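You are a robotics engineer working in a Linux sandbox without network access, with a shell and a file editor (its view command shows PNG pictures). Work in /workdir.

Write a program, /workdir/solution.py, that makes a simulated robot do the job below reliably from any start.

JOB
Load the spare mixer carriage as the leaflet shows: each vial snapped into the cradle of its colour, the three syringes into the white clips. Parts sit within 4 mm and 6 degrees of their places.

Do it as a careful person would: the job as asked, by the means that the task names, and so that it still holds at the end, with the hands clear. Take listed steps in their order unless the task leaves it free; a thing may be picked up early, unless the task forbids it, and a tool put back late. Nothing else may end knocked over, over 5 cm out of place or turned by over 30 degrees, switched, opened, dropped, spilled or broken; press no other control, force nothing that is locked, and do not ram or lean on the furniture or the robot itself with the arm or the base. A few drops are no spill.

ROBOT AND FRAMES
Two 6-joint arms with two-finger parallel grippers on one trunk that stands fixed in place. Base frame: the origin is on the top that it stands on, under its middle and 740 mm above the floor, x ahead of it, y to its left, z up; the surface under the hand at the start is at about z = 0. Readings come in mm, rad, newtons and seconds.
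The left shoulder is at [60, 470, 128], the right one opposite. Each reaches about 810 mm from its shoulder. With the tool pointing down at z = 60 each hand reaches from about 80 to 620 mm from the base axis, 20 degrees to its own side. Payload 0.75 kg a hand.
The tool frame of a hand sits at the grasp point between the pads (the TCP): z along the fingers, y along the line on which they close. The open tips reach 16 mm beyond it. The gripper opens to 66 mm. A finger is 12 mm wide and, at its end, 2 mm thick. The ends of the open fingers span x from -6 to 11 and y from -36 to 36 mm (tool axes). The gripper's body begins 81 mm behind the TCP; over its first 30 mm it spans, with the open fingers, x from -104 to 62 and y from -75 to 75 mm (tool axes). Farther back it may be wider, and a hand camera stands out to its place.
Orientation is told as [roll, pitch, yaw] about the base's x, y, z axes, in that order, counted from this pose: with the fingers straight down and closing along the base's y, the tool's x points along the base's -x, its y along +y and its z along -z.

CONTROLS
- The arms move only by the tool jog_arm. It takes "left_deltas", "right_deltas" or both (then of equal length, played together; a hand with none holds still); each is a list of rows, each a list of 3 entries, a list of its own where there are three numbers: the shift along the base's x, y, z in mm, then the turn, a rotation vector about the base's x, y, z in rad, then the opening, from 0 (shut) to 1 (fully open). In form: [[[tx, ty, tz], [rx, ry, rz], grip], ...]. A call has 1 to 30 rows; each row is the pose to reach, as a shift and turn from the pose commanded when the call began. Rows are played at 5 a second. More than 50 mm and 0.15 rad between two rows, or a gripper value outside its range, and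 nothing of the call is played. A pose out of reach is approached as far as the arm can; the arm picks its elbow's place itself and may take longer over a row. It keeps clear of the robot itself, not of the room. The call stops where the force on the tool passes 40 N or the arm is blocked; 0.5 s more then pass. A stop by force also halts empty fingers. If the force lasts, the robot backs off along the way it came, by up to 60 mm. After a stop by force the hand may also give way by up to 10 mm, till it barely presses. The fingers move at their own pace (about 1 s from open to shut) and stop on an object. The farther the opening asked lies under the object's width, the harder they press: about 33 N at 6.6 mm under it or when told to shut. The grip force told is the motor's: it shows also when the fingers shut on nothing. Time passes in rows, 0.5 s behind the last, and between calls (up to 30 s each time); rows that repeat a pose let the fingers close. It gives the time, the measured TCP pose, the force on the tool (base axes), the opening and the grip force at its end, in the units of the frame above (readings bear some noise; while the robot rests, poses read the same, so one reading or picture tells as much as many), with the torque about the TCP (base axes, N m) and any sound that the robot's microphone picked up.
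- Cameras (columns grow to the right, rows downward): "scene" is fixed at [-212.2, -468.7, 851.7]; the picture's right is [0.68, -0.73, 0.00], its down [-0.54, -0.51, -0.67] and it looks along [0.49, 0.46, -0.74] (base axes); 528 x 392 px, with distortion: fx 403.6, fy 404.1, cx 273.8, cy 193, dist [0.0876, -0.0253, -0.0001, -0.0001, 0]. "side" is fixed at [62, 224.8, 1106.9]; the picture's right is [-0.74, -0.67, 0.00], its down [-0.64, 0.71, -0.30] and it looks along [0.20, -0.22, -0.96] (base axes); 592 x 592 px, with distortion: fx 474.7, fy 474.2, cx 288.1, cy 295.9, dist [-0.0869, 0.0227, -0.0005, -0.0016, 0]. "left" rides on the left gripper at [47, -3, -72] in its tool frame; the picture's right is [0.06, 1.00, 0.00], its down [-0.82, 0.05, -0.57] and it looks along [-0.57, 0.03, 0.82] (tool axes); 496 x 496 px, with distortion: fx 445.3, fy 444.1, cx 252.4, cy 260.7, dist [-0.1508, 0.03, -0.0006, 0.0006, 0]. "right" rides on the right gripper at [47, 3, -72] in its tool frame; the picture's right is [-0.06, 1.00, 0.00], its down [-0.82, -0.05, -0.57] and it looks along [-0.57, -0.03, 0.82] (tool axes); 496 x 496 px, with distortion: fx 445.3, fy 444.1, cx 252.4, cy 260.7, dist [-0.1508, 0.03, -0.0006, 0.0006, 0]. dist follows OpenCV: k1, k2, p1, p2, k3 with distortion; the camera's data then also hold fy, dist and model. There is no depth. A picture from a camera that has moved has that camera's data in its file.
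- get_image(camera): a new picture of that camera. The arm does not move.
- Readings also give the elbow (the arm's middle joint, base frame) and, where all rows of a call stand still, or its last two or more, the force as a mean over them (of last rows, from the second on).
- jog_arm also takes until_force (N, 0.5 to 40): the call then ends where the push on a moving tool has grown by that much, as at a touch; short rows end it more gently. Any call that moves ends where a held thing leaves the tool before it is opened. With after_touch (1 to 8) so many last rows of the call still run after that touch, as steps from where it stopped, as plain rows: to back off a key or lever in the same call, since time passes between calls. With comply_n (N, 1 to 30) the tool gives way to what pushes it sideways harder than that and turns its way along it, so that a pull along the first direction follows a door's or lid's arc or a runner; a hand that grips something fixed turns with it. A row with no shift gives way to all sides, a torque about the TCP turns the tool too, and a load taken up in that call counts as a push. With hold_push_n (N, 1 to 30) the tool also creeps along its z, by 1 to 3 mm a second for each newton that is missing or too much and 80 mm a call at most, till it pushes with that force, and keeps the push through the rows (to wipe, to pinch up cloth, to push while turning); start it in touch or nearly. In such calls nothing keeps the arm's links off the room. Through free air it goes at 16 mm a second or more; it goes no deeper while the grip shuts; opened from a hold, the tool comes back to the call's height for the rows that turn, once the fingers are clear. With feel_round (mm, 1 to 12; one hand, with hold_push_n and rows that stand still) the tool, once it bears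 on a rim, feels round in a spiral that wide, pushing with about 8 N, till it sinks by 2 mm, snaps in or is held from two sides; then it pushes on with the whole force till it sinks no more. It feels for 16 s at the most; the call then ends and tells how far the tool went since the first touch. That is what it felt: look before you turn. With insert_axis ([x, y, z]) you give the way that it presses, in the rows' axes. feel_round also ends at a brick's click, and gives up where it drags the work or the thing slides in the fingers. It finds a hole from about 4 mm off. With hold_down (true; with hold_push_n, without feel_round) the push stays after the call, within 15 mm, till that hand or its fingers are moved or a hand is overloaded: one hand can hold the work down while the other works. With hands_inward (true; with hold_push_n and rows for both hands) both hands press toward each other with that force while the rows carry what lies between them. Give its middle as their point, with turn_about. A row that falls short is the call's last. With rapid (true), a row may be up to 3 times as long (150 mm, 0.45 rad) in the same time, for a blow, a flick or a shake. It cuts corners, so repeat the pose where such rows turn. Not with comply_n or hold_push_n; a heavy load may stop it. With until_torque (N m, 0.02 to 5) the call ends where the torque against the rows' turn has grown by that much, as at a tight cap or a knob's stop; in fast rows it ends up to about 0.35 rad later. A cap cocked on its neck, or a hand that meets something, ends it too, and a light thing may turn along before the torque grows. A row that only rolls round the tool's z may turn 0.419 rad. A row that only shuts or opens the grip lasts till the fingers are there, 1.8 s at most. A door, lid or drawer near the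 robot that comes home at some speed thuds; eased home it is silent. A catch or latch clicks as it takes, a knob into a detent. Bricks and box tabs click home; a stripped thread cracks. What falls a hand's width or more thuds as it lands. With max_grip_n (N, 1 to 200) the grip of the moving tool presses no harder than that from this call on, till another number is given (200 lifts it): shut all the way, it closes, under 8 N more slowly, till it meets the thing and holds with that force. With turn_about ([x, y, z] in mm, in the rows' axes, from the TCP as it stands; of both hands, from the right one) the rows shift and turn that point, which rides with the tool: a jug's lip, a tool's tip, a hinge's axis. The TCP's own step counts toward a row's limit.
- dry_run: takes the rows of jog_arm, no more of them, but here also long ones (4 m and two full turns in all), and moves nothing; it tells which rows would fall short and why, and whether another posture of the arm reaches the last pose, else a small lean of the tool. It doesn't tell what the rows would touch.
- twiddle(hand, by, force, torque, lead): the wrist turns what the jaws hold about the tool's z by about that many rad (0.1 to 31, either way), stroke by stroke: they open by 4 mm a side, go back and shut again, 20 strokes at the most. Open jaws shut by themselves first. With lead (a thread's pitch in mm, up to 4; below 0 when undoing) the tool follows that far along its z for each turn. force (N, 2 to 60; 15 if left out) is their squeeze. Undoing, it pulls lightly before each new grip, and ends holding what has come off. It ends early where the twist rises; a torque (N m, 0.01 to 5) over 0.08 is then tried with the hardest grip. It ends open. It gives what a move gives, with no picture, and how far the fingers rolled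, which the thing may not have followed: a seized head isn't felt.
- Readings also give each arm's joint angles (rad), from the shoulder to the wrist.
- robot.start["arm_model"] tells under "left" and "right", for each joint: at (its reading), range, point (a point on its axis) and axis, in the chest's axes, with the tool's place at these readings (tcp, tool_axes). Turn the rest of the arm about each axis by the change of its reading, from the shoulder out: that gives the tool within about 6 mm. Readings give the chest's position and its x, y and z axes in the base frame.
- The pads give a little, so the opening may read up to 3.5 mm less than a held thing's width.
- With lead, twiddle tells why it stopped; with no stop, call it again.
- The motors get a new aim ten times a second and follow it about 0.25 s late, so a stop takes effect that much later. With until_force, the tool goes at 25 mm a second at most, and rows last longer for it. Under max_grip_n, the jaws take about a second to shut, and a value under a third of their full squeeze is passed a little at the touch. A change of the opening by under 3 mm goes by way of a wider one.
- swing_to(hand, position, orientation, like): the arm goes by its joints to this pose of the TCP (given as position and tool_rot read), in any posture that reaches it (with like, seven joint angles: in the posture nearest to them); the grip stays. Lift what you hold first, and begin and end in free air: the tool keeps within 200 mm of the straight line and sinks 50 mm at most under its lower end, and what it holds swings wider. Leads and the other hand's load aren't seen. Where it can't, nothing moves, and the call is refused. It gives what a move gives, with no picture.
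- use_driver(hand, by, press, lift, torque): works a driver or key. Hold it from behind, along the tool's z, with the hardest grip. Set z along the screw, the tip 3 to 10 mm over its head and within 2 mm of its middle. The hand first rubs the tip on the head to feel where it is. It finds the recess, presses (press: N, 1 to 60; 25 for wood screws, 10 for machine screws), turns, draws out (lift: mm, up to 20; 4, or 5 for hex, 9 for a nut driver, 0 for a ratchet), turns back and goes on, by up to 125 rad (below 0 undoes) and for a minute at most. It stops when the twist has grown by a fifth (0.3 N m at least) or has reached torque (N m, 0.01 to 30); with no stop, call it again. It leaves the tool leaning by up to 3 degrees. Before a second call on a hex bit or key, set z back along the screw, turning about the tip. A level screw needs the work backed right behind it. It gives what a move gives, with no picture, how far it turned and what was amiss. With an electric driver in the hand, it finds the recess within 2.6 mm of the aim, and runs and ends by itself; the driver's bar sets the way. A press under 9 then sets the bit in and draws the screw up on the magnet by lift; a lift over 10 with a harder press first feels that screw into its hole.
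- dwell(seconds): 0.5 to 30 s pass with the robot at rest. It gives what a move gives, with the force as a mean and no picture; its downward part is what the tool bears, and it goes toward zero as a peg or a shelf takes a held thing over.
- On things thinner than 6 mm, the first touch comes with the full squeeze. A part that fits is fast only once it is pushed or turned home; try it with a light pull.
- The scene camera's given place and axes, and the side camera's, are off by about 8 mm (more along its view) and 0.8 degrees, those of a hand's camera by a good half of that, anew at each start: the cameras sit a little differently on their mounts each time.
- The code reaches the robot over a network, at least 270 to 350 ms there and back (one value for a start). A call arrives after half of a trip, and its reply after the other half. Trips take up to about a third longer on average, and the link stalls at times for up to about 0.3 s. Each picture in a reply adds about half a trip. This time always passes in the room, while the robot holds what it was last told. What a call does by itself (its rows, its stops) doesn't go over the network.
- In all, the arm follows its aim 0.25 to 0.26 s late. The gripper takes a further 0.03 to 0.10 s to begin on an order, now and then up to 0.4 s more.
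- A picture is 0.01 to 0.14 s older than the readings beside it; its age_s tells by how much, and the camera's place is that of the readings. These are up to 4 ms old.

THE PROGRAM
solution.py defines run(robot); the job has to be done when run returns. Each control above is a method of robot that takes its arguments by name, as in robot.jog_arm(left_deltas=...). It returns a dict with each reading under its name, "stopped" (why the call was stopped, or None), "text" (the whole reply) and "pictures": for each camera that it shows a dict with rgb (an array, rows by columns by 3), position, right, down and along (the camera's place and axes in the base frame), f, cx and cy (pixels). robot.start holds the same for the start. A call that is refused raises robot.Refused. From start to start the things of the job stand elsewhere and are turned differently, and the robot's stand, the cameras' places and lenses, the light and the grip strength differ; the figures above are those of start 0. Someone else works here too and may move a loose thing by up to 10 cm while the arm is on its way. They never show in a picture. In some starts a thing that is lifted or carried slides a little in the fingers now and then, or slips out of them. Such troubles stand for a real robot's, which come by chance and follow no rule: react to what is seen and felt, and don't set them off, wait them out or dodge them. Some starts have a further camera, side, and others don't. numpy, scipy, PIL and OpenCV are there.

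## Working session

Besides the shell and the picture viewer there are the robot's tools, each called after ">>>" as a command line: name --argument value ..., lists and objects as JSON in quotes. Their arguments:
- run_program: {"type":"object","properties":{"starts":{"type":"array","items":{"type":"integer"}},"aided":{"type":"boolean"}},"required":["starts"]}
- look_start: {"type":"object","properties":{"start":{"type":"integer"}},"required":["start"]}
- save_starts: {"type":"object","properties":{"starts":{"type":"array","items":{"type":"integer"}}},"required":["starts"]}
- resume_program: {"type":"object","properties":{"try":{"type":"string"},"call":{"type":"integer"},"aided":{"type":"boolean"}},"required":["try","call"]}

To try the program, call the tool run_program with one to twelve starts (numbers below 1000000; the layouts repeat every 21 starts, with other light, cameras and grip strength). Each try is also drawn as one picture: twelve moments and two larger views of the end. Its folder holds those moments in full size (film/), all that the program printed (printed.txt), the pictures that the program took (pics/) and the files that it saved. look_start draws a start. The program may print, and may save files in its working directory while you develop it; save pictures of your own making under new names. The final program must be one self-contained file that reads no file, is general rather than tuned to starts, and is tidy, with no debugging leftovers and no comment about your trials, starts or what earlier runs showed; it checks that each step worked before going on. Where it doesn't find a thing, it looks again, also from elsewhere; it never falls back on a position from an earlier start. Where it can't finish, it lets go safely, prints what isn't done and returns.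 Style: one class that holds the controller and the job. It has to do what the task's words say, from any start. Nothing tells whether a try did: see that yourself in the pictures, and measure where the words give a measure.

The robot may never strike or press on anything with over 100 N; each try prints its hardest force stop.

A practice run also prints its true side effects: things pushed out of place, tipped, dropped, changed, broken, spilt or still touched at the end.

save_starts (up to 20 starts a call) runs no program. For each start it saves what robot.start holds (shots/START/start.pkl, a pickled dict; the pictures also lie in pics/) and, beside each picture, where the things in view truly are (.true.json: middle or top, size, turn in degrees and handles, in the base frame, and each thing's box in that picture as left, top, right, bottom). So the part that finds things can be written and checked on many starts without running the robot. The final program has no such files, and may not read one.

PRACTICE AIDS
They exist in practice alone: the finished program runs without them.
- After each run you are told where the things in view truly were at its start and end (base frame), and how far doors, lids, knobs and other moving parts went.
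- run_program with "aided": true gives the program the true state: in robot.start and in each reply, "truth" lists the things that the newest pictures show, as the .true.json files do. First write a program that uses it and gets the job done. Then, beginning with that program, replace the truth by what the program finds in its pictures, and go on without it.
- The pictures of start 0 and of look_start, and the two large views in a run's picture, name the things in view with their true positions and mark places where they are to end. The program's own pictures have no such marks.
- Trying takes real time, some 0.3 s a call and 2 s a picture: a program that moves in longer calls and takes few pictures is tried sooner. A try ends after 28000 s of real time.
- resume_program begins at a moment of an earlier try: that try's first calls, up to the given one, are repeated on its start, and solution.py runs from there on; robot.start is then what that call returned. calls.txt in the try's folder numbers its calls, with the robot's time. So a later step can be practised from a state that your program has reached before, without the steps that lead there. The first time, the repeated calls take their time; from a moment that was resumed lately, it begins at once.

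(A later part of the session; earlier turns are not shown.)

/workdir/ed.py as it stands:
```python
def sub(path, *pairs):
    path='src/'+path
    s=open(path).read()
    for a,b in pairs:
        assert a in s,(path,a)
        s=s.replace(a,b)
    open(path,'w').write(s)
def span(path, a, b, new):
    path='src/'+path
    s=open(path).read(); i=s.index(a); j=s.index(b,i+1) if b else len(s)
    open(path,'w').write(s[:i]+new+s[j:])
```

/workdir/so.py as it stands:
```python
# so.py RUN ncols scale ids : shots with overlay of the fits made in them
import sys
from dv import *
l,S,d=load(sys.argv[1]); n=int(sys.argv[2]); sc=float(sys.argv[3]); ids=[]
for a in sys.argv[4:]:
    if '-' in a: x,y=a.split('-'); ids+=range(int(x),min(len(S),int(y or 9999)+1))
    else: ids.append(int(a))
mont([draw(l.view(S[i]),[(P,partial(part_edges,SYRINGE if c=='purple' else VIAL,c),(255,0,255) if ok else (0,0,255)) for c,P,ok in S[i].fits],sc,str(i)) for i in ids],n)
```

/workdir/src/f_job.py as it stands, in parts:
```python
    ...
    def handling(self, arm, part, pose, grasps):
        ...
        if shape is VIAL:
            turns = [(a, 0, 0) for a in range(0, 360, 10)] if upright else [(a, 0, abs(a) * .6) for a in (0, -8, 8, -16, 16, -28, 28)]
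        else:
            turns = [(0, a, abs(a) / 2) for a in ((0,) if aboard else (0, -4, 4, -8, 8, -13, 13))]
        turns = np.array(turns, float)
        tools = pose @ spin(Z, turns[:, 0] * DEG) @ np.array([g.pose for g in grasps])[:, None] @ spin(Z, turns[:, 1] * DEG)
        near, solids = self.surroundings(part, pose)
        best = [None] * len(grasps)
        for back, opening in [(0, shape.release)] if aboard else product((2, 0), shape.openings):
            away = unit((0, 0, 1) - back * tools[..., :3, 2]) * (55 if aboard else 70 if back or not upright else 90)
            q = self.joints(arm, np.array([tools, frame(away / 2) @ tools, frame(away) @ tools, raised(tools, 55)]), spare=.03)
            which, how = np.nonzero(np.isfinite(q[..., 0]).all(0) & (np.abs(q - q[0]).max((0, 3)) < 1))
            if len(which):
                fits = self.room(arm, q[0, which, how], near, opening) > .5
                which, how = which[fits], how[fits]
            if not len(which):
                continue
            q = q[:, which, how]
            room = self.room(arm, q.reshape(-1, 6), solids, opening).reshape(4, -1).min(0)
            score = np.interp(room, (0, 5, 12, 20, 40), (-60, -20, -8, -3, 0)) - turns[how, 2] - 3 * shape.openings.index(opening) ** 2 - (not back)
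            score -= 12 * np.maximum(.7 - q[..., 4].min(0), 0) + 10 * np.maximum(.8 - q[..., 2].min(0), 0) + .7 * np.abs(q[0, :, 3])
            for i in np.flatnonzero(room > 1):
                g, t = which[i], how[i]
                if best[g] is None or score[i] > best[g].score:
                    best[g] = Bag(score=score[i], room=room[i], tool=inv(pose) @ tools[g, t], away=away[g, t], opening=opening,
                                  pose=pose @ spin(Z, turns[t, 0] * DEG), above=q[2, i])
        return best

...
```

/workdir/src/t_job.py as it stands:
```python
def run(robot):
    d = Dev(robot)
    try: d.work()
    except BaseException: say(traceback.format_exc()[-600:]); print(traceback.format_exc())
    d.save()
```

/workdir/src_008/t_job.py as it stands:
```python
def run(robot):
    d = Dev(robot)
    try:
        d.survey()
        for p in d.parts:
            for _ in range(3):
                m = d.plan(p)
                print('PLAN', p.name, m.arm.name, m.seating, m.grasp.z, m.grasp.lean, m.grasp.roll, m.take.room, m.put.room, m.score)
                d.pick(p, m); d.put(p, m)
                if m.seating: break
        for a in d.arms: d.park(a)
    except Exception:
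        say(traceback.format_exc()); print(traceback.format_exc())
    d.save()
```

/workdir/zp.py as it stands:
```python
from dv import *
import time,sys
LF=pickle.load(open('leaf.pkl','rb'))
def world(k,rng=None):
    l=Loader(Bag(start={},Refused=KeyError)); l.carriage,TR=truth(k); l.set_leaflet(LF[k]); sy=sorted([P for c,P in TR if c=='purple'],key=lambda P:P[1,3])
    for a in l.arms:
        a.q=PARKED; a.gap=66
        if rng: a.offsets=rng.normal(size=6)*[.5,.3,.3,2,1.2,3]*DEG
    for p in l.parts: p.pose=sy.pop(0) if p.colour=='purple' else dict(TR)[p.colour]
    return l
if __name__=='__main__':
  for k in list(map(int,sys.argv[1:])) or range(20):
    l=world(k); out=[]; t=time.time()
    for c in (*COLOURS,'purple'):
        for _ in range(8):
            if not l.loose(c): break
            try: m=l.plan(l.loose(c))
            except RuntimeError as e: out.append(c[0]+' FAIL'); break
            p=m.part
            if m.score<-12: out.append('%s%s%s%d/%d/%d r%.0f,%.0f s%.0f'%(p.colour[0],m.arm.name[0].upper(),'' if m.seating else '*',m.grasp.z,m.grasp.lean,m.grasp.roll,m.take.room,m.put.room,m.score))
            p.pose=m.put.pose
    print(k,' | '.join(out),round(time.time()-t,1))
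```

```bash
cd /workdir; python3 - <<'E'
from ed import *
sub('f_job.py',("- 3 * shape.openings.index(opening) ** 2 - (not back)","- 3 * narrower ** 2 - (not back)"),
("for back, opening in [(0, shape.release)] if aboard else product((2, 0), shape.openings):","for back, (narrower, opening) in [(0, (0, shape.release))] if aboard else product((2, 0), enumerate(shape.openings)):"))
E
./mk.sh t_job.py; export OMP_NUM_THREADS=1; (python3 zp.py 0 1 2 3 4 5 6 7 8 9 & python3 zp.py 10 11 12 13 14 15 16 17 18 19; wait) | sort -n
```

```text
0 yL-3/45/0 r11,76 s-19 | pR28/0/-10 r8,58 s-29 1.2
1 yL-3/45/0 r11,60 s-17 | bR0/28/0 r11,71 s-13 | pR*66/0/0 r17,70 s-20 1.3
2 gL4/20/0 r11,30 s-16 | pR*94/20/0 r16,37 s-30 1.3
3 gL4/20/0 r31,12 s-15 | bL*24/90/0 r84,84 s-20 4.7
4 yR0/35/0 r15,55 s-13 | bL*24/90/0 r84,83 s-18 9.0
5 gL*24/90/0 r17,82 s-23 2.2
6 gL4/20/0 r17,7 s-26 | yL0/35/0 r14,21 s-14 | pR28/28/0 r19,70 s-13 17.5
7 pR28/28/0 r13,71 s-16 0.8
8 gL4/20/0 r39,13 s-12 | pR28/0/0 r9,57 s-20 0.8
9 yL*59/45/0 r21,43 s-24 | rL*24/90/0 r30,83 s-16 3.1
10 gL0/28/0 r16,18 s-13 | bL*24/90/0 r30,81 s-17 | pR28/0/-10 r16,52 s-20 2.4
11 pR*94/0/0 r18,56 s-22 1.0
12 yL-3/45/0 r10,60 s-19 | rL0/35/0 r11,68 s-12 | pR*66/0/0 r18,36 s-20 1.3
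13 pR*94/0/0 r42,45 s-18 | pR28/0/10 r10,48 s-26 1.6
14 yL*59/65/0 r24,87 s-23 | pR28/0/0 r3,47 s-47 1.7
15 rL*24/90/0 r15,65 s-20 1.6
16 gL4/20/0 r42,7 s-21 | pR28/0/0 r14,50 s-12 17.2
17 yL4/20/0 r41,12 s-14 | rL4/20/0 r14,23 s-14 0.8
18 rL-3/45/0 r12,76 s-16 | pR28/0/-10 r19,62 s-18 0.9
19 pR*66/0/0 r20,36 s-19 1.5
```

>>> run_program --starts '[1,2,3,4,5,6]'

```text
start 1: the program ran to its end; ended at 986 s after 457 calls; force stops 0; side effects: none; picture: runs/011_start1/film.png
truly, at the start (base frame, mm): green-capped vial middle [219.0, 178.0, 55.0], turned -176.0 degrees; yellow-capped vial middle [244.0, -58.0, 55.0], turned 8.0 degrees; red-capped vial middle [378.0, 211.0, 55.0], turned -95.0 degrees; blue-capped vial middle [435.0, -34.0, 55.0], turned 37.0 degrees; diluent syringe middle [266.0, -365.0, 9.0], turned -89.0 degrees; diluent syringe middle [292.0, -467.0, 9.0], turned -84.0 degrees; diluent syringe middle [245.0, -560.0, 9.0], turned -83.0 degrees; yellow cradle left clip middle [366.0, 33.0, 82.0], turned to -0.0 degrees (shut 0.0, open 14.0); yellow cradle right clip middle [366.0, -21.0, 82.0], turned to -0.0 degrees (shut 0.0, open 14.0); green cradle right clip middle [366.0, 56.0, 82.0], turned to -0.0 degrees (shut 0.0, open 14.0); red cradle left clip middle [366.0, -44.0, 82.0], turned to -0.0 degrees (shut 0.0, open 14.0); red cradle right clip middle [366.0, -98.0, 82.0], turned to -0.0 degrees (shut 0.0, open 14.0); blue cradle left clip middle [366.0, -121.0, 82.0], turned to -0.0 degrees (shut 0.0, open 14.0); carriage third clip left jaw middle [303.0, -304.0, 68.0], turned to -0.0 degrees (shut 0.0, open 14.0); carriage third clip right jaw middle [303.0, -324.0, 68.0], turned to -0.0 degrees (shut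 0.0, open 14.0); carriage second clip right jaw middle [303.0, -274.0, 68.0], turned to -0.0 degrees (shut 0.0, open 14.0)
truly, at the end (base frame, mm): green-capped vial middle [326.0, 83.0, 74.0], turned 90.0 degrees; yellow-capped vial middle [327.0, 6.0, 74.0], turned -90.0 degrees; red-capped vial middle [324.0, -71.0, 74.0], turned -90.0 degrees; blue-capped vial middle [327.0, -148.0, 74.0], turned 90.0 degrees; diluent syringe middle [336.0, -314.0, 71.0], turned -90.0 degrees; diluent syringe middle [335.0, -264.0, 71.0], turned -90.0 degrees; diluent syringe middle [334.0, -214.0, 71.0], turned -90.0 degrees; carriage third clip right jaw middle [303.0, -324.0, 68.0], turned to -0.0 degrees (shut 0.0, open 14.0); carriage second clip right jaw middle [303.0, -274.0, 68.0], turned to -0.0 degrees (shut 0.0, open 14.0); carriage first clip right jaw middle [303.0, -224.0, 68.0], turned to -0.0 degrees (shut 0.0, open 14.0)
truly, parts that move: yellow cradle left clip turns from 0 (shut) to 14 (open) degrees: -0 at the start, -0 to 3 on the way, -0 at the end; yellow cradle right clip turns from 0 (shut) to 14 (open) degrees: -0 at the start, -0 to 9.9 on the way, -0 at the end; green cradle right clip turns from 0 (shut) to 14 (open) degrees: -0 at the start, -0 to 9 on the way, -0 at the end; red cradle left clip turns from 0 (shut) to 14 (open) degrees: -0 at the start, -0 to 1.5 on the way, -0 at the end; red cradle right clip turns from 0 (shut) to 14 (open) degrees: -0 at the start, -0 to 2.4 on the way, 0 at the end; blue cradle left clip turns from 0 (shut) to 14 (open) degrees: -0 at the start, -0 to 2 on the way, -0 at the end; carriage third clip left jaw turns from 0 (shut) to 14 (open) degrees: -0 at the start, -0 to 2.8 on the way, -0 at the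 end; carriage third clip right jaw turns from 0 (shut) to 14 (open) degrees: -0 at the start, -0 to -0 on the way, -0 at the end
Trouble: the green vial has slid too far in the fingers
The carriage is loaded.

start 2: the program ran to its end; ended at 1376 s after 675 calls; force stops 0; side effects: none; picture: runs/011_start2/film.png
truly, at the start (base frame, mm): green-capped vial middle [190.0, 421.0, 55.0], turned 8.0 degrees; yellow-capped vial middle [210.0, 123.0, 55.0], turned -179.0 degrees; red-capped vial middle [381.0, 385.0, 55.0], turned 43.0 degrees; blue-capped vial middle [415.0, 300.0, 55.0], turned 85.0 degrees; diluent syringe middle [307.0, -269.0, 9.0], turned -93.0 degrees; diluent syringe middle [432.0, -360.0, 9.0], turned -93.0 degrees; diluent syringe middle [258.0, -420.0, 9.0], turned -103.0 degrees; yellow cradle left clip middle [366.0, 133.0, 82.0], turned to -0.0 degrees (shut 0.0, open 14.0); green cradle right clip middle [366.0, 156.0, 82.0], turned to -0.0 degrees (shut 0.0, open 14.0); yellow cradle right clip middle [366.0, 79.0, 82.0], turned to -0.0 degrees (shut 0.0, open 14.0); green cradle left clip middle [366.0, 210.0, 82.0], turned to -0.0 degrees (shut 0.0, open 14.0); red cradle left clip middle [366.0, 56.0, 82.0], turned to -0.0 degrees (shut 0.0, open 14.0); red cradle right clip middle [366.0, 2.0, 82.0], turned to -0.0 degrees (shut 0.0, open 14.0); blue cradle left clip middle [366.0, -21.0, 82.0], turned to -0.0 degrees (shut 0.0, open 14.0); blue cradle right clip middle [366.0, -75.0, 82.0], turned to -0.0 degrees (shut 0.0, open 14.0); carriage third clip right jaw middle [303.0, -224.0, 68.0], turned to -0.0 degrees (shut 0.0, open 14.0)
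truly, at the end (base frame, mm): green-capped vial middle [327.0, 183.0, 75.0], turned 90.0 degrees; yellow-capped vial middle [327.0, 106.0, 75.0], turned 90.0 degrees; red-capped vial middle [327.0, 29.0, 74.0], turned -90.0 degrees; blue-capped vial middle [322.0, -48.0, 74.0], turned -90.0 degrees; diluent syringe middle [334.0, -214.0, 71.0], turned -90.0 degrees; diluent syringe middle [334.0, -114.0, 71.0], turned -90.0 degrees; diluent syringe middle [335.0, -164.0, 71.0], turned -90.0 degrees; carriage third clip right jaw middle [303.0, -224.0, 68.0], turned to -0.0 degrees (shut 0.0, open 14.0); green cradle left clip middle [366.0, 210.0, 82.0], turned to -0.0 degrees (shut 0.0, open 14.0)
truly, parts that move: yellow cradle left clip turns from 0 (shut) to 14 (open) degrees: -0 at the start, -0 to 1.3 on the way, -0 at the end; green cradle right clip turns from 0 (shut) to 14 (open) degrees: -0 at the start, -0 to 10 on the way, -0 at the end; yellow cradle right clip turns from 0 (shut) to 14 (open) degrees: -0 at the start, -0 to 10 on the way, -0 at the end; green cradle left clip turns from 0 (shut) to 14 (open) degrees: -0 at the start, -0 to 5.1 on the way, -0 at the end; red cradle left clip turns from 0 (shut) to 14 (open) degrees: -0 at the start, -0 to 3.8 on the way, -0 at the end; red cradle right clip turns from 0 (shut) to 14 (open) degrees: -0 at the start, -0 to 7.9 on the way, -0 at the end; blue cradle left clip turns from 0 (shut) to 14 (open) degrees: -0 at the start, -0 to 5 on the way, -0 at the end; blue cradle right clip turns from 0 (shut) to 14 (open) degrees: -0 at the start, -0 to 8.8 on the way, -0 at the end
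Trouble: the left arm did not arrive
Trouble: the green vial does not go in
Trouble: the green vial has slid too far in the fingers
Trouble: the red vial does not go in
Trouble: the blue vial does not go in
The carriage is loaded.

start 3: the program ran to its end; ended at 1669 s after 762 calls; force stops 0; side effects: none; picture: runs/011_start3/film.png
truly, at the start (base frame, mm): green-capped vial middle [430.0, 258.0, 55.0], turned 92.0 degrees; yellow-capped vial middle [266.0, 116.0, 55.0], turned 46.0 degrees; red-capped vial middle [582.0, 339.0, 55.0], turned -37.0 degrees; blue-capped vial middle [335.0, 365.0, 55.0], turned 108.0 degrees; diluent syringe middle [500.0, -369.0, 9.0], turned -95.0 degrees; diluent syringe middle [397.0, -439.0, 9.0], turned -99.0 degrees; diluent syringe middle [418.0, -566.0, 9.0], turned -113.0 degrees; green cradle left clip middle [416.0, 110.0, 82.0], turned to -0.0 degrees (shut 0.0, open 14.0); green cradle right clip middle [416.0, 56.0, 82.0], turned to -0.0 degrees (shut 0.0, open 14.0); yellow cradle left clip middle [416.0, 33.0, 82.0], turned to -0.0 degrees (shut 0.0, open 14.0); carriage second clip right jaw middle [353.0, -274.0, 68.0], turned to -0.0 degrees (shut 0.0, open 14.0); carriage second clip left jaw middle [353.0, -254.0, 68.0], turned to -0.0 degrees (shut 0.0, open 14.0); carriage third clip left jaw middle [353.0, -304.0, 68.0], turned to -0.0 degrees (shut 0.0, open 14.0); carriage first clip right jaw middle [353.0, -224.0, 68.0], turned to -0.0 degrees (shut 0.0, open 14.0); carriage third clip right jaw middle [353.0, -324.0, 68.0], turned to -0.0 degrees (shut 0.0, open 14.0); carriage first clip left jaw middle [353.0, -204.0, 68.0], turned to -0.0 degrees (shut 0.0, open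 14.0)
truly, at the end (base frame, mm): green-capped vial middle [376.0, 83.0, 74.0], turned -90.0 degrees; yellow-capped vial middle [377.0, 6.0, 75.0], turned -90.0 degrees; red-capped vial middle [376.0, -70.0, 75.0], turned 89.0 degrees; blue-capped vial middle [377.0, -148.0, 75.0], turned -90.0 degrees; diluent syringe middle [384.0, -314.0, 71.0], turned -90.0 degrees; diluent syringe middle [384.0, -214.0, 71.0], turned -90.0 degrees; diluent syringe middle [386.0, -264.0, 71.0], turned -90.0 degrees
truly, parts that move: green cradle left clip turns from 0 (shut) to 14 (open) degrees: -0 at the start, -0 to 9.3 on the way, -0 at the end; green cradle right clip turns from 0 (shut) to 14 (open) degrees: -0 at the start, -0 to 6.3 on the way, -0 at the end; yellow cradle left clip turns from 0 (shut) to 14 (open) degrees: -0 at the start, -0 to 2.5 on the way, -0 at the end; carriage second clip right jaw turns from 0 (shut) to 14 (open) degrees: -0 at the start, -0 to 0.8 on the way, -0 at the end; carriage second clip left jaw turns from 0 (shut) to 14 (open) degrees: -0 at the start, -0 to 3 on the way, -0 at the end; carriage third clip left jaw turns from 0 (shut) to 14 (open) degrees: -0 at the start, -0 to 2.3 on the way, -0 at the end; carriage first clip right jaw turns from 0 (shut) to 14 (open) degrees: -0 at the start, -0 to -0 on the way, -0 at the end; carriage third clip right jaw turns from 0 (shut) to 14 (open) degrees: -0 at the start, -0 to 1.8 on the way, -0 at the end
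Trouble: the green vial is not where it was
Trouble: the green vial is not where it was
Trouble: the green vial has slid too far in the fingers
Trouble: the green vial does not go in
Trouble: the green vial does not go in
Trouble: the green vial does not go in
Trouble: the left arm does not reach that far
The carriage is loaded.

start 4: the program ran to its end; ended at 838 s after 397 calls; force stops 2, the hardest at 40 N; side effects: none; picture: runs/011_start4/film.png
truly, at the start (base frame, mm): green-capped vial middle [509.0, 300.0, 55.0], turned 53.0 degrees; yellow-capped vial middle [489.0, -117.0, 55.0], turned -96.0 degrees; red-capped vial middle [258.0, 251.0, 55.0], turned 160.0 degrees; blue-capped vial middle [387.0, 397.0, 55.0], turned -105.0 degrees; diluent syringe middle [273.0, -268.0, 9.0], turned -92.0 degrees; diluent syringe middle [357.0, -381.0, 9.0], turned -94.0 degrees; diluent syringe middle [371.0, -484.0, 9.0], turned -91.0 degrees; carriage second clip right jaw middle [353.0, -224.0, 68.0], turned to -0.0 degrees (shut 0.0, open 14.0); carriage second clip left jaw middle [353.0, -204.0, 68.0], turned to -0.0 degrees (shut 0.0, open 14.0); carriage third clip left jaw middle [353.0, -254.0, 68.0], turned to -0.0 degrees (shut 0.0, open 14.0); carriage third clip right jaw middle [353.0, -274.0, 68.0], turned to -0.0 degrees (shut 0.0, open 14.0); carriage first clip right jaw middle [353.0, -174.0, 68.0], turned to -0.0 degrees (shut 0.0, open 14.0); carriage first clip left jaw middle [353.0, -154.0, 68.0], turned to -0.0 degrees (shut 0.0, open 14.0); blue cradle right clip middle [416.0, -125.0, 82.0], turned to -0.0 degrees (shut 0.0, open 14.0); yellow cradle left clip middle [416.0, 83.0, 82.0], turned to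 -0.0 degrees (shut 0.0, open 14.0); blue cradle left clip middle [416.0, -71.0, 82.0], turned to -0.0 degrees (shut 0.0, open 14.0)
truly, at the end (base frame, mm): green-capped vial middle [376.0, 133.0, 75.0], turned -90.0 degrees; yellow-capped vial middle [374.0, 56.0, 75.0], turned -90.0 degrees; red-capped vial middle [373.0, -21.0, 74.0], turned -90.0 degrees; blue-capped vial middle [374.0, -98.0, 74.0], turned -90.0 degrees; diluent syringe middle [385.0, -214.0, 71.0], turned 90.0 degrees; diluent syringe middle [384.0, -164.0, 71.0], turned -90.0 degrees; diluent syringe middle [384.0, -264.0, 71.0], turned -90.0 degrees; carriage third clip right jaw middle [353.0, -274.0, 68.0], turned to -0.0 degrees (shut 0.0, open 14.0); carriage third clip left jaw middle [353.0, -254.0, 68.0], turned to -0.0 degrees (shut 0.0, open 14.0); carriage second clip right jaw middle [353.0, -224.0, 68.0], turned to -0.0 degrees (shut 0.0, open 14.0); carriage second clip left jaw middle [353.0, -204.0, 68.0], turned to -0.0 degrees (shut 0.0, open 14.0)
truly, parts that move: carriage second clip right jaw turns from 0 (shut) to 14 (open) degrees: -0 at the start, -0 to -0 on the way, -0 at the end; carriage second clip left jaw turns from 0 (shut) to 14 (open) degrees: -0 at the start, -0 to 2 on the way, -0 at the end; carriage third clip left jaw turns from 0 (shut) to 14 (open) degrees: -0 at the start, -0 to -0 on the way, -0 at the end; carriage third clip right jaw turns from 0 (shut) to 14 (open) degrees: -0 at the start, -0 to 1.7 on the way, -0 at the end; carriage first clip right jaw turns from 0 (shut) to 14 (open) degrees: -0 at the start, -0 to 0.8 on the way, -0 at the end; carriage first clip left jaw turns from 0 (shut) to 14 (open) degrees: -0 at the start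, -0 to 0.5 on the way, -0 at the end; blue cradle right clip turns from 0 (shut) to 14 (open) degrees: -0 at the start, -0 to 2.3 on the way, -0 at the end; yellow cradle left clip turns from 0 (shut) to 14 (open) degrees: -0 at the start, -0 to 0.9 on the way, -0 at the end
Trouble: the right arm was stopped: stopped in row 5 (right hand): the force on the tool passed its limit at 4
Trouble: the right arm was stopped: stopped in row 5 (right hand): the force on the tool passed its limit at 4
Trouble: the right arm was stopped: stopped in row 7 (right hand): the held thing left the tool; the commanded
The carriage is loaded.

start 5: the program ran to its end; ended at 858 s after 400 calls; force stops 0; side effects: none; picture: runs/011_start5/film.png
truly, at the start (base frame, mm): green-capped vial middle [245.0, 122.0, 55.0], turned -140.0 degrees; yellow-capped vial middle [151.0, 170.0, 55.0], turned 140.0 degrees; red-capped vial middle [551.0, 349.0, 55.0], turned 156.0 degrees; blue-capped vial middle [410.0, 252.0, 55.0], turned -113.0 degrees; diluent syringe middle [242.0, -280.0, 9.0], turned -94.0 degrees; diluent syringe middle [454.0, -288.0, 9.0], turned -95.0 degrees; diluent syringe middle [476.0, -444.0, 9.0], turned -112.0 degrees; red cradle left clip middle [366.0, 56.0, 82.0], turned to -0.0 degrees (shut 0.0, open 14.0); yellow cradle right clip middle [366.0, 79.0, 82.0], turned to -0.0 degrees (shut 0.0, open 14.0); red cradle right clip middle [366.0, 2.0, 82.0], turned to -0.0 degrees (shut 0.0, open 14.0); yellow cradle left clip middle [366.0, 133.0, 82.0], turned to -0.0 degrees (shut 0.0, open 14.0); blue cradle left clip middle [366.0, -21.0, 82.0], turned to -0.0 degrees (shut 0.0, open 14.0); green cradle right clip middle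 [366.0, 156.0, 82.0], turned to -0.0 degrees (shut 0.0, open 14.0); blue cradle right clip middle [366.0, -75.0, 82.0], turned to -0.0 degrees (shut 0.0, open 14.0); green cradle left clip middle [366.0, 210.0, 82.0], turned to -0.0 degrees (shut 0.0, open 14.0); carriage third clip left jaw middle [303.0, -204.0, 68.0], turned to -0.0 degrees (shut 0.0, open 14.0)
truly, at the end (base frame, mm): green-capped vial middle [326.0, 183.0, 75.0], turned 90.0 degrees; yellow-capped vial middle [327.0, 106.0, 74.0], turned -90.0 degrees; red-capped vial middle [327.0, 29.0, 74.0], turned 90.0 degrees; blue-capped vial middle [326.0, -48.0, 75.0], turned -90.0 degrees; diluent syringe middle [335.0, -214.0, 71.0], turned -90.0 degrees; diluent syringe middle [335.0, -164.0, 71.0], turned -90.0 degrees; diluent syringe middle [334.0, -114.0, 71.0], turned -90.0 degrees; green cradle left clip middle [366.0, 210.0, 82.0], turned to -0.0 degrees (shut 0.0, open 14.0); carriage third clip left jaw middle [303.0, -204.0, 68.0], turned to -0.0 degrees (shut 0.0, open 14.0)
truly, parts that move: red cradle left clip turns from 0 (shut) to 14 (open) degrees: -0 at the start, -0 to 3.7 on the way, -0 at the end; yellow cradle right clip turns from 0 (shut) to 14 (open) degrees: -0 at the start, -0 to 0.4 on the way, -0 at the end; red cradle right clip turns from 0 (shut) to 14 (open) degrees: -0 at the start, -0 to 9.6 on the way, -0 at the end; yellow cradle left clip turns from 0 (shut) to 14 (open) degrees: -0 at the start, -0 to 0.4 on the way, -0 at the end; blue cradle left clip turns from 0 (shut) to 14 (open) degrees: -0 at the start, -0 to 0.3 on the way, -0 at the end; green cradle right clip turns from 0 (shut) to 14 (open) degrees: -0 at the start, -0 to 9.5 on the way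, -0 at the end; blue cradle right clip turns from 0 (shut) to 14 (open) degrees: -0 at the start, -0 to 1.1 on the way, -0 at the end; green cradle left clip turns from 0 (shut) to 14 (open) degrees: -0 at the start, -0 to 3.2 on the way, -0 at the end
Trouble: the red vial has slid too far in the fingers
Trouble: the syringe cannot be made out in the hand
The carriage is loaded.

start 6: the program ran to its end; ended at 1091 s after 524 calls; force stops 0; side effects: none; picture: runs/011_start6/film.png
truly, at the start (base frame, mm): green-capped vial middle [218.0, 425.0, 55.0], turned 81.0 degrees; yellow-capped vial middle [559.0, 328.0, 55.0], turned 94.0 degrees; red-capped vial middle [502.0, 459.0, 55.0], turned 172.0 degrees; blue-capped vial middle [252.0, 221.0, 55.0], turned -154.0 degrees; diluent syringe middle [315.0, -240.0, 9.0], turned -74.0 degrees; diluent syringe middle [504.0, -294.0, 9.0], turned -67.0 degrees; diluent syringe middle [271.0, -374.0, 9.0], turned -57.0 degrees; yellow cradle left clip middle [416.0, 183.0, 82.0], turned to -0.0 degrees (shut 0.0, open 14.0); green cradle right clip middle [416.0, 206.0, 82.0], turned to -0.0 degrees (shut 0.0, open 14.0); yellow cradle right clip middle [416.0, 129.0, 82.0], turned to -0.0 degrees (shut 0.0, open 14.0); red cradle left clip middle [416.0, 106.0, 82.0], turned to -0.0 degrees (shut 0.0, open 14.0); green cradle left clip middle [416.0, 260.0, 82.0], turned to -0.0 degrees (shut 0.0, open 14.0); red cradle right clip middle [416.0, 52.0, 82.0], turned to -0.0 degrees (shut 0.0, open 14.0); blue cradle left clip middle [416.0, 29.0, 82.0], turned to -0.0 degrees (shut 0.0, open 14.0); blue cradle right clip middle [416.0, -25.0, 82.0], turned to -0.0 degrees (shut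 0.0, open 14.0); carriage first clip right jaw middle [353.0, -74.0, 68.0], turned to -0.0 degrees (shut 0.0, open 14.0)
truly, at the end (base frame, mm): green-capped vial middle [376.0, 233.0, 74.0], turned 90.0 degrees; yellow-capped vial middle [377.0, 156.0, 74.0], turned 90.0 degrees; red-capped vial middle [377.0, 79.0, 74.0], turned 90.0 degrees; blue-capped vial middle [374.0, 2.0, 74.0], turned 90.0 degrees; diluent syringe middle [386.0, -164.0, 71.0], turned -90.0 degrees; diluent syringe middle [384.0, -114.0, 71.0], turned -90.0 degrees; diluent syringe middle [384.0, -64.0, 71.0], turned -90.0 degrees; green cradle left clip middle [416.0, 260.0, 82.0], turned to -0.0 degrees (shut 0.0, open 14.0)
truly, parts that move: yellow cradle left clip turns from 0 (shut) to 14 (open) degrees: -0 at the start, -0 to 3.6 on the way, -0 at the end; green cradle right clip turns from 0 (shut) to 14 (open) degrees: -0 at the start, -0 to 1.1 on the way, -0 at the end; yellow cradle right clip turns from 0 (shut) to 14 (open) degrees: -0 at the start, -0 to 9.9 on the way, -0 at the end; red cradle left clip turns from 0 (shut) to 14 (open) degrees: -0 at the start, -0 to 0.8 on the way, -0 at the end; green cradle left clip turns from 0 (shut) to 14 (open) degrees: -0 at the start, -0 to 1.4 on the way, -0 at the end; red cradle right clip turns from 0 (shut) to 14 (open) degrees: -0 at the start, -0 to -0 on the way, -0 at the end; blue cradle left clip turns from 0 (shut) to 14 (open) degrees: -0 at the start, -0 to 4.9 on the way, -0 at the end; blue cradle right clip turns from 0 (shut) to 14 (open) degrees: -0 at the start, -0 to 10.3 on the way, -0 at the end
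Trouble: the blue vial has slid too far in the fingers
Trouble: the blue vial has slid too far in the fingers
Trouble: the blue vial has slid too far in the fingers
The carriage is loaded.
```

```bash
cd /workdir; tail -qn1 runs/011_*/log.txt
```

```text
real s 838.529177904129 cpu 44.835791084
real s 1266.6605372428894 cpu 55.832001409
real s 1538.8159716129303 cpu 137.489545913
real s 701.6393191814423 cpu 51.828159704
real s 780.5951788425446 cpu 47.221256254
real s 1015.915275812149 cpu 74.429905235
```

```bash
cd /workdir
cat > ev.sh <<'E'
grep -hE "^(PICK|Trouble|SEARCH|FOUND|Not|Trace)|EXAMINE|SLID|False|FORCE|TEXT|at call" runs/$1/log.txt | tr -s ' ' | cut -c1-${2:-130}
E
chmod +x ev.sh; ./ev.sh 011_start4; echo; awk '/PICK red/,/PICK blue/' runs/011_start4/log.txt | tr -s ' ' | grep -v shot| cut -c1-130 | tail -22;  grep -A2 "cal \[" runs/011_start4/log.txt | tail -3
```

```text
PICK green vial [508. 299. 55.] left seat 0 28 0.0 open 66.0 room 37 72 score -3 call 74 shot 33
PICK yellow vial [ 487. -116. 55.] right seat 0 35 0.0 open 66.0 room 14 58 score -13 call 107 shot 42
PICK red vial [257. 251. 55.] left seat 0 28 0.0 open 66.0 room 44 60 score -2 call 139 shot 50
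 hold True sh 0.51 pt 0.61 su 101 [ 1.7 -0.2 -0.1 0.7 15.5 0. ] SLID seat 17.0
PICK blue vial [386. 397. 55.] left [220. 260.] 24 90 0.0 open 66.0 room 73 68 score -18 call 190 shot 60
PICK blue vial [221. 261. 55.] right seat 0 28 0.0 open 66.0 room 65 69 score -6 call 208 shot 65
 FORCE 232 [-5.8, -7.3, 21.5]
 FORCE 235 [-15.5, -14.9, 16.9]
 hold True sh 0.65 pt 0.71 su 88 [ 1.6 -0.3 0.1 -0.2 15.1 0.2] SLID seat 17.1
PICK syringe [ 360. -382. 8.] right seat 28 0 0 open 40.0 room 27 50 score -3 call 263 shot 78
PICK syringe [ 276. -269. 8.] right seat 28 15 0 open 40.0 room 30 63 score -6 call 291 shot 86
 at call 302 shot 88 [array([ 275., -281., 101.])]
Trouble: the right arm was stopped: stopped in row 5 (right hand): the force on the tool passed its limit at 40 N (the readings ar
 hold False sh 0.17 pt 0.00 su 37 [0. 0. 0. 0. 0. 0.] seat 126.7
 at call 306 shot 89 [array([ 275., -280., 138.])]
Trouble: the right arm was stopped: stopped in row 5 (right hand): the force on the tool passed its limit at 40 N (the readings ar
 hold False sh 0.14 pt 0.00 su 34 [0. 0. 0. 0. 0. 0.] seat 137.6
 at call 310 shot 90 [array([ 215., -263., 171.])]
Trouble: the right arm was stopped: stopped in row 7 (right hand): the held thing left the tool; the commanded pose is now the mea
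SEARCH syringe
 EXAMINE [ 169. -230. 7.] True sh 0.51 pt 0.59 su 563
FOUND syringe [ 236. -242. 9.] [-0.99 0.16 0. ] roll -0.01
PICK syringe [ 236. -242. 8.] right seat 28 0 0 open 40.0 room 41 50 score -1 call 323 shot 95
PICK syringe [ 373. -484. 8.] right seat 28 0 0 open 40.0 room 56 50 score -8 call 351 shot 102

 hold True sh 0.51 pt 0.61 su 101 [ 1.7 -0.2 -0.1 0.7 15.5 0. ] SLID seat 17.0
 165 left to [384. -23. 123.] err [ 1.9 2.1 -2.1] F [-1.6, 3.5, -2.3] gap 47.7 t 354.0
 166 left to [381. -22. 124.] err [1.2 0.8 6. ] F [-2.9, 5.6, -3.6] gap 47.7 t 356.4
 hold True sh 0.52 pt 0.62 su 101 [-0. -0. -0.1 -0. 0.1 0. ] seat 56.0
 168 left to [381. -22. 109.] err [-0.9 0.8 1.1] F [-2.0, 3.8, -2.6] gap 47.7 t 358.9
 169 left to [381. -22. 109.] err [ 0.2 -0. 1.3] F [1.6, -2.6, -0.6] gap 47.7 t 360.3
 170 left to [381. -22. 109.] err [-0.3 1.9 -0.7] F [-3.8, 6.6, -3.5] gap 47.7 t 361.7
 171 left to [381. -22. 109.] err [-0.2 -0. -3.7] F [-1.5, 0.6, -0.9] gap 47.7 t 363.1
 172 left to [381. -22. 109.] err [ 1.1 0.2 -0.3] F [3.0, -4.8, -0.4] gap 47.7 t 364.6
 hold True sh 0.53 pt 0.64 su 104 [ 0. 0. 0.1 0. -0.1 0. ] seat 34.7
 174 left to [381. -22. 100.] err [-0.4 -0.4 3.9] F [-0.5, 1.3, -1.1] gap 47.7 t 367.4
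 175 left to [381. -22. 100.] err [-0.5 -0.4 5.2] F [-3.9, 5.6, -2.8] gap 47.7 t 368.9
 176 left to [381. -22. 74.] err [ 0. -0.4 0.4] F [3.0, -4.6, 2.9] gap 47.7 t 371.9
 press (0, 0, -8) [ 0.1 -0.3 0.3]
 179 left to [383. -22. 74.] err [-1.8 -0.4 0.3] F [2.8, -4.0, 3.0] gap 47.7 t 376.4
 press (6, 0, -1.5) [-0.8 -0.4 0.3]
 hold True sh 0.56 pt 0.68 su 106 [-0.1 -0. 0. -0. -1.8 -0. ] seat 1.4
 184 left to [383. -22. 128.] err [-0.4 0.1 0.1] F [1.9, -5.1, 1.0] gap 57.6 t 384.9
 185 left to [383. -22. 128.] err [0.1 0.6 1. ] F [0.9, -0.1, -0.6] gap 57.6 t 386.3
 resight red vial True sh 0.55 pt 0.73 su 171 moved [ 2.4 -0.2 0.4 0.2 1.6 0. ] SEAT [-0.5 0.4 1.1 0.3 -0.4 -0.1] 1.2
 189 left to [319. 411. 202.] err [1.6 0.1 3.4] F [-1.0, 0.4, -0.6] gap 65.6 t 396.2
 resight blue vial True sh 0.61 pt 0.69 su 185 moved [ 0. -0.7 -1.1 -0. 0.5 -0. ]
  cal [415.5  132.18   0.     0.     0.    -0.08] 
      left n=9+2 [ 1.32  0.35 -0.28 -3.75  0.48  1.27] [ 0.03 -3.44 -2.21] [ 3.02 -2.74 -2.15 -0.4   0.82 -0.24] 
      right n=11+2 [ 1.76  0.68 -0.49 -5.58  0.66 -3.27] [-0.03  3.44 -0.82] [-0.79 -1.71  7.72 -0.32 -0.29  0.08]
```

```bash
cd /workdir; awk '/call 291 shot/,/SEARCH/' runs/011_start4/log.txt | tr -s ' ' | cut -c1-330; python3 so.py 011_start4 5 .6 54 55 58 86 87 88 89 90 91 92
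```

```text
PICK syringe [ 276. -269. 8.] right seat 28 15 0 open 40.0 room 30 63 score -6 call 291 shot 86
 293 right to [ 255. -269. 85.] err [0.1 1.8 1.7] F [0.9, 0.7, 0.6] gap 39.7 t 615.5
 shot 86 call 294 right [ 256. -267. 87.] gap 39.7
 resight syringe True sh 0.63 pt 0.70 su 171 moved [ 0.2 -0. 0.4 0.1 0. 0.7]
 295 right to [ 262. -269. 47.] err [-1.1 -1.1 -1.5] F [0.1, -0.4, -1.1] gap 39.7 t 618.4
 296 right to [ 262. -269. 47.] err [-0.4 -1.1 -0.7] F [-0.2, 0.0, -0.7] gap 39.7 t 619.8
 shot 87 call 297 right [ 261. -270. 47.] gap 39.7
 resight syringe True sh 0.64 pt 0.73 su 173 moved [-0. 0.1 0.4 0.1 -0.1 0.6]
 298 right to [ 267. -269. 16.] err [-0.9 -0.6 -0.7] F [-0.1, 0.0, -0.5] gap 39.5 t 622.5
 300 right to [ 266. -269. 67.] err [-3. -2. -3.1] F [-2.2, -1.5, -2.6] gap 15.7 t 626.7
 302 right to [ 379. -215. 129.] err [-103.7 -65.8 -27.4] F [-1.1, -1.9, -0.2] gap 15.6 t 629.5
 at call 302 shot 88 [array([ 275., -281., 101.])]
Trouble: the right arm was stopped: stopped in row 5 (right hand): the force on the tool passed its limit at 40 N (the readings are from after the stop); the commanded pose is now the measured one
 shot 88 call 304 right [ 275. -280. 102.] gap 15.6
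 hold False sh 0.17 pt 0.00 su 37 [0. 0. 0. 0. 0. 0.] seat 126.7
 306 right to [ 171. -260. 67.] err [104.1 -19.8 71.7] F [-1.5, -1.0, -0.4] gap 15.8 t 636.3
 at call 306 shot 89 [array([ 275., -280., 138.])]
Trouble: the right arm was stopped: stopped in row 5 (right hand): the force on the tool passed its limit at 40 N (the readings are from after the stop); the commanded pose is now the measured one
 shot 89 call 308 right [ 276. -280. 138.] gap 15.8
 hold False sh 0.14 pt 0.00 su 34 [0. 0. 0. 0. 0. 0.] seat 137.6
 310 right to [ 171. -260. 67.] err [ 43.5 -3.3 104.1] F [0.1, -0.6, -1.5] gap 0.0 t 643.4
 at call 310 shot 90 [array([ 215., -263., 171.])]
Trouble: the right arm was stopped: stopped in row 7 (right hand): the held thing left the tool; the commanded pose is now the measured one
 314 right to [ 299. -483. 164.] err [2.3 0.4 1.6] F [-0.1, 0.3, -0.5] gap 66.0 t 655.6
 shot 90 call 315 right [ 302. -483. 165.] gap 66.0
 resight syringe True sh 0.57 pt 0.78 su 231 moved [ 2.6 -0.3 -0.1 0. -0.4 0.1]
SEARCH syringe
```

View /workdir/v/a.png

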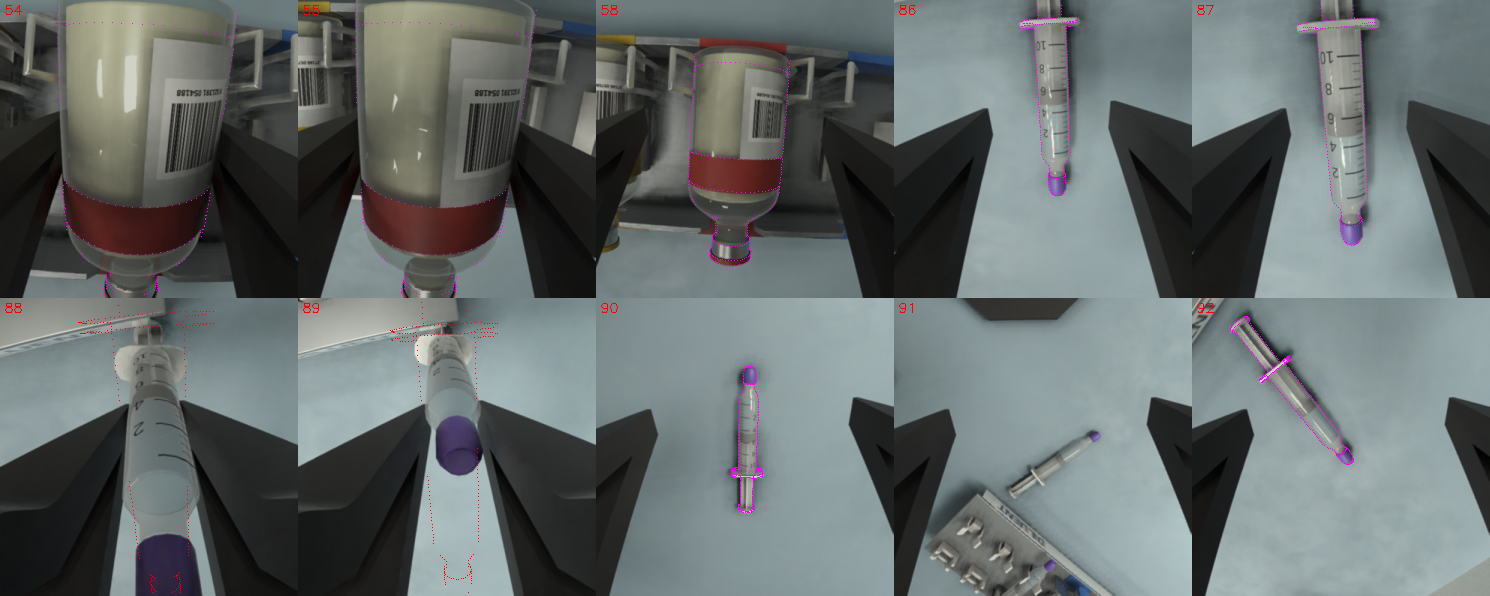

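```bash
cd /workdir; awk '/PICK red/,/PICK blue/' runs/011_start4/log.txt | tr -s ' ' | grep -v "^ shot"| cut -c1-110 | grep -B10 SLID; echo; grep -B8 -A4 "FORCE 235" runs/011_start4/log.txt | tr -s ' '| cut -c1-110; for k in 2 3 6; do echo; ./ev.sh 011_start$k 90 | head -22; done
```

```text
 152 left to [381. -21. 106.] err [-0.8 1. -1.4] F [2.5, -6.2, -1.0] gap 47.7 t 331.3
 153 left to [381. -21. 106.] err [-0.1 2. 0.8] F [-0.3, -0.3, -2.5] gap 47.7 t 332.8
 154 left to [381. -21. 106.] err [0.2 0.5 2.3] F [-0.8, -0.2, -2.3] gap 47.7 t 334.2
 hold True sh 0.54 pt 0.75 su 86 [ 0.2 0.1 0.2 -0.1 -0.3 -0. ] seat 37.2
 156 left to [381. -21. 98.] err [-0.3 -0.7 2.9] F [-0.7, 0.6, 1.3] gap 47.7 t 336.9
 157 left to [381. -21. 98.] err [ 1.3 -0.3 3.3] F [0.2, -1.3, 1.0] gap 47.7 t 338.3
 158 left to [381. -21. 72.] err [ 1.9 -1.6 18.1] F [-1.3, 0.0, 8.2] gap 47.7 t 341.1
 press (0, 0, -8) [ 1.8 -1.5 18.1]
 161 left to [384. -21. 72.] err [ 0.2 -3.5 18.2] F [-0.9, -1.4, 9.9] gap 47.7 t 346.6
 press (6, 0, -1.5) [-0.1 -1.9 18.6]
 hold True sh 0.51 pt 0.61 su 101 [ 1.7 -0.2 -0.1 0.7 15.5 0. ] SLID seat 17.0

 shot 69 call 228 right [381. -99. 107.] gap 47.6
 hold True sh 0.66 pt 0.81 su 74 [-0.1 0.2 0.1 -0.3 -0.3 -0. ] seat 35.8
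 229 right to [380. -98. 97.] err [ 0.4 -0.4 3.5] F [-0.9, -0.6, 0.0] gap 47.6 t 491.2
 230 right to [380. -98. 97.] err [2. 0.2 3.9] F [-0.3, -0.2, 0.7] gap 47.6 t 492.6
 231 right to [380. -98. 71.] err [ 2.7 1.8 17.8] F [-5.7, -7.0, 10.9] gap 47.6 t 495.4
 FORCE 232 [-5.8, -7.3, 21.5]
 press (0, 0, -8) [ 2.6 1.9 18. ]
 234 right to [383. -98. 71.] err [ 0.2 2. 17.9] F [-3.6, -5.2, 8.0] gap 47.6 t 501.0
 FORCE 235 [-15.5, -14.9, 16.9]
 press (6, 0, -1.5) [ 0.3 1.9 18.5]
 shot 70 call 237 right [383. -96. 90.] gap 47.6
 hold True sh 0.65 pt 0.71 su 88 [ 1.6 -0.3 0.1 -0.2 15.1 0.2] SLID seat 17.1
 238 right to [383. -96. 123.] err [1.9 0.3 0.7] F [1.1, 2.8, -1.2] gap 47.6 t 508.2

PICK green vial [185. 421. 55.] left seat 0 28 0.0 open 66.0 room 8 20 score -19 call 74 s
 at call 86 shot 35 [array([331., 182., 134.])]
Trouble: the left arm did not arrive
 hold True sh 0.54 pt 0.70 su 123 [ 9.6 0.3 -38.1 0.7 -3.1 0. ] SLID seat 63.2
PICK green vial [261. 340. 55.] left seat 0 28 0.0 open 66.0 room 35 20 score -6 call 104 
 hold True sh 0.41 pt 0.56 su 60 [-3.9 -0.2 1.3 -0.2 -1.4 -0. ] SLID seat 54.3
 FORCE 120 [-8.1, 7.0, 18.8]
 FORCE 121 [-9.3, 6.5, 30.2]
 FORCE 123 [-9.7, 8.8, 19.4]
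 FORCE 124 [-15.2, 11.6, 20.7]
 hold True sh 0.59 pt 0.76 su 93 [-1.4 0.2 1.6 0.1 15.3 -0. ] SLID seat 16.9
 FORCE 145 [-11.8, 9.8, 11.8]
 FORCE 159 [-12.2, 10.5, 10.9]
 FORCE 166 [-11.9, 11.2, 10.9]
 at call 168 shot 54 [array([330., 185., 73.])]
Trouble: the green vial does not go in
PICK green vial [138. 258. 55.] left seat 0 28 0.0 open 66.0 room 39 20 score -5 call 188 
 hold True sh 0.60 pt 0.77 su 124 [ -1.6 0. -24.4 0.1 0.5 -0. ] SLID seat 54.7
 at call 199 shot 63 [array([327., 185., 122.])]
Trouble: the green vial has slid too far in the fingers
PICK green vial [260. 339. 55.] left seat 0 28 0.0 open 66.0 room 35 20 score -6 call 218 
 FORCE 236 [-10.8, 10.4, 22.0]

PICK green vial [431. 255. 55.] left seat 4 20 0.0 open 66.0 room 30 13 score -15 call 75 
 resight green vial False sh 0.62 pt 0.65 su 47 moved [0. 0. 0. 0. 0. 0.]
 at call 77 shot 35 [array([430., 255., 142.])]
Trouble: the green vial is not where it was
PICK green vial [430. 255. 55.] left seat 4 20 0.0 open 66.0 room 30 13 score -21 call 87 
 resight green vial False sh 0.61 pt 0.65 su 46 moved [0. 0. 0. 0. 0. 0.]
 at call 89 shot 40 [array([429., 253., 141.])]
Trouble: the green vial is not where it was
PICK green vial [431. 255. 55.] left seat 0 28 0.0 open 66.0 room 31 11 score -23 call 99 
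 at call 131 shot 51 [array([379., 80., 119.])]
Trouble: the green vial has slid too far in the fingers
PICK green vial [220. -20. 55.] right seat 4 20 0.0 open 66.0 room 45 24 score -19 call 14
 at call 215 shot 69 [array([378., 82., 76.])]
Trouble: the green vial does not go in
PICK green vial [ 179. -140. 55.] right seat 4 20 0.0 open 66.0 room 44 23 score -18 call 
 FORCE 298 [-5.9, -10.3, 16.6]
 FORCE 301 [-9.2, -11.0, 13.4]
 hold True sh 0.61 pt 0.65 su 83 [ 0.5 -0.2 0.1 0.6 9.1 0. ] SLID seat 21.3
 at call 303 shot 87 [array([381., 83., 94.])]
Trouble: the green vial does not go in
PICK green vial [ 179. -140. 55.] right seat 4 20 0.0 open 66.0 room 44 23 score -18 call 
 hold True sh 0.61 pt 0.69 su 81 [ 0.2 -0.1 0.1 0.3 4.5 -0. ] SLID seat 4.0

PICK green vial [220. 426. 55.] left seat 4 20 0.0 open 66.0 room 17 8 score -25 call 74 s
PICK yellow vial [562. 329. 55.] left seat 0 35 0.0 open 66.0 room 14 22 score -14 call 10
 hold True sh 0.50 pt 0.69 su 104 [ -1.2 -0.5 -15.8 -0.4 0.8 0. ] SLID seat 50.2
 FORCE 125 [-5.8, 2.5, 24.3]
 FORCE 127 [-9.0, 8.0, 14.3]
 FORCE 128 [-12.0, 8.3, 16.4]
 hold True sh 0.54 pt 0.58 su 111 [-0.6 0.9 1.6 0.8 17.1 0.1] SLID seat 16.2
 FORCE 139 [-3.6, 2.8, 17.5]
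 FORCE 142 [-13.8, 8.9, 15.8]
 hold True sh 0.55 pt 0.60 su 105 [-3.9 -0.1 1.5 0. 17.7 -0. ] SLID seat 16.1
PICK red vial [505. 460. 55.] left seat 0 28 0.0 open 66.0 room 44 67 score -2 call 166 sh
PICK blue vial [254. 223. 55.] left seat 0 28 0.0 open 66.0 room 44 61 score -2 call 194 s
 FORCE 215 [-2.4, 2.4, 18.6]
 hold True sh 0.43 pt 0.46 su 99 [ 5.5 0.2 3.3 0.2 10.4 -0. ] SLID seat 12.2
 hold True sh 0.45 pt 0.43 su 99 [-4.1 -0.1 -1.5 -0.2 18.3 -0. ] SLID seat 15.6
 at call 233 shot 69 [array([391., 2., 89.])]
Trouble: the blue vial has slid too far in the fingers
 hold True sh 0.47 pt 0.47 su 92 [-3.5 0. 3.1 0.1 2. -0. ] SLID seat 225.0
PICK blue vial [181. 105. 24.] left seat 0 28 0.0 open 66.0 room 37 61 score -2 call 247 s
 hold True sh 0.45 pt 0.52 su 98 [ 3.2 -0.5 2.3 -0.5 13.1 0.1] SLID seat 13.4
 hold True sh 0.47 pt 0.44 su 99 [-1.1 0.1 0.3 1.3 18.2 0.2] SLID seat 15.1
 at call 288 shot 82 [array([389., 2., 88.])]
```

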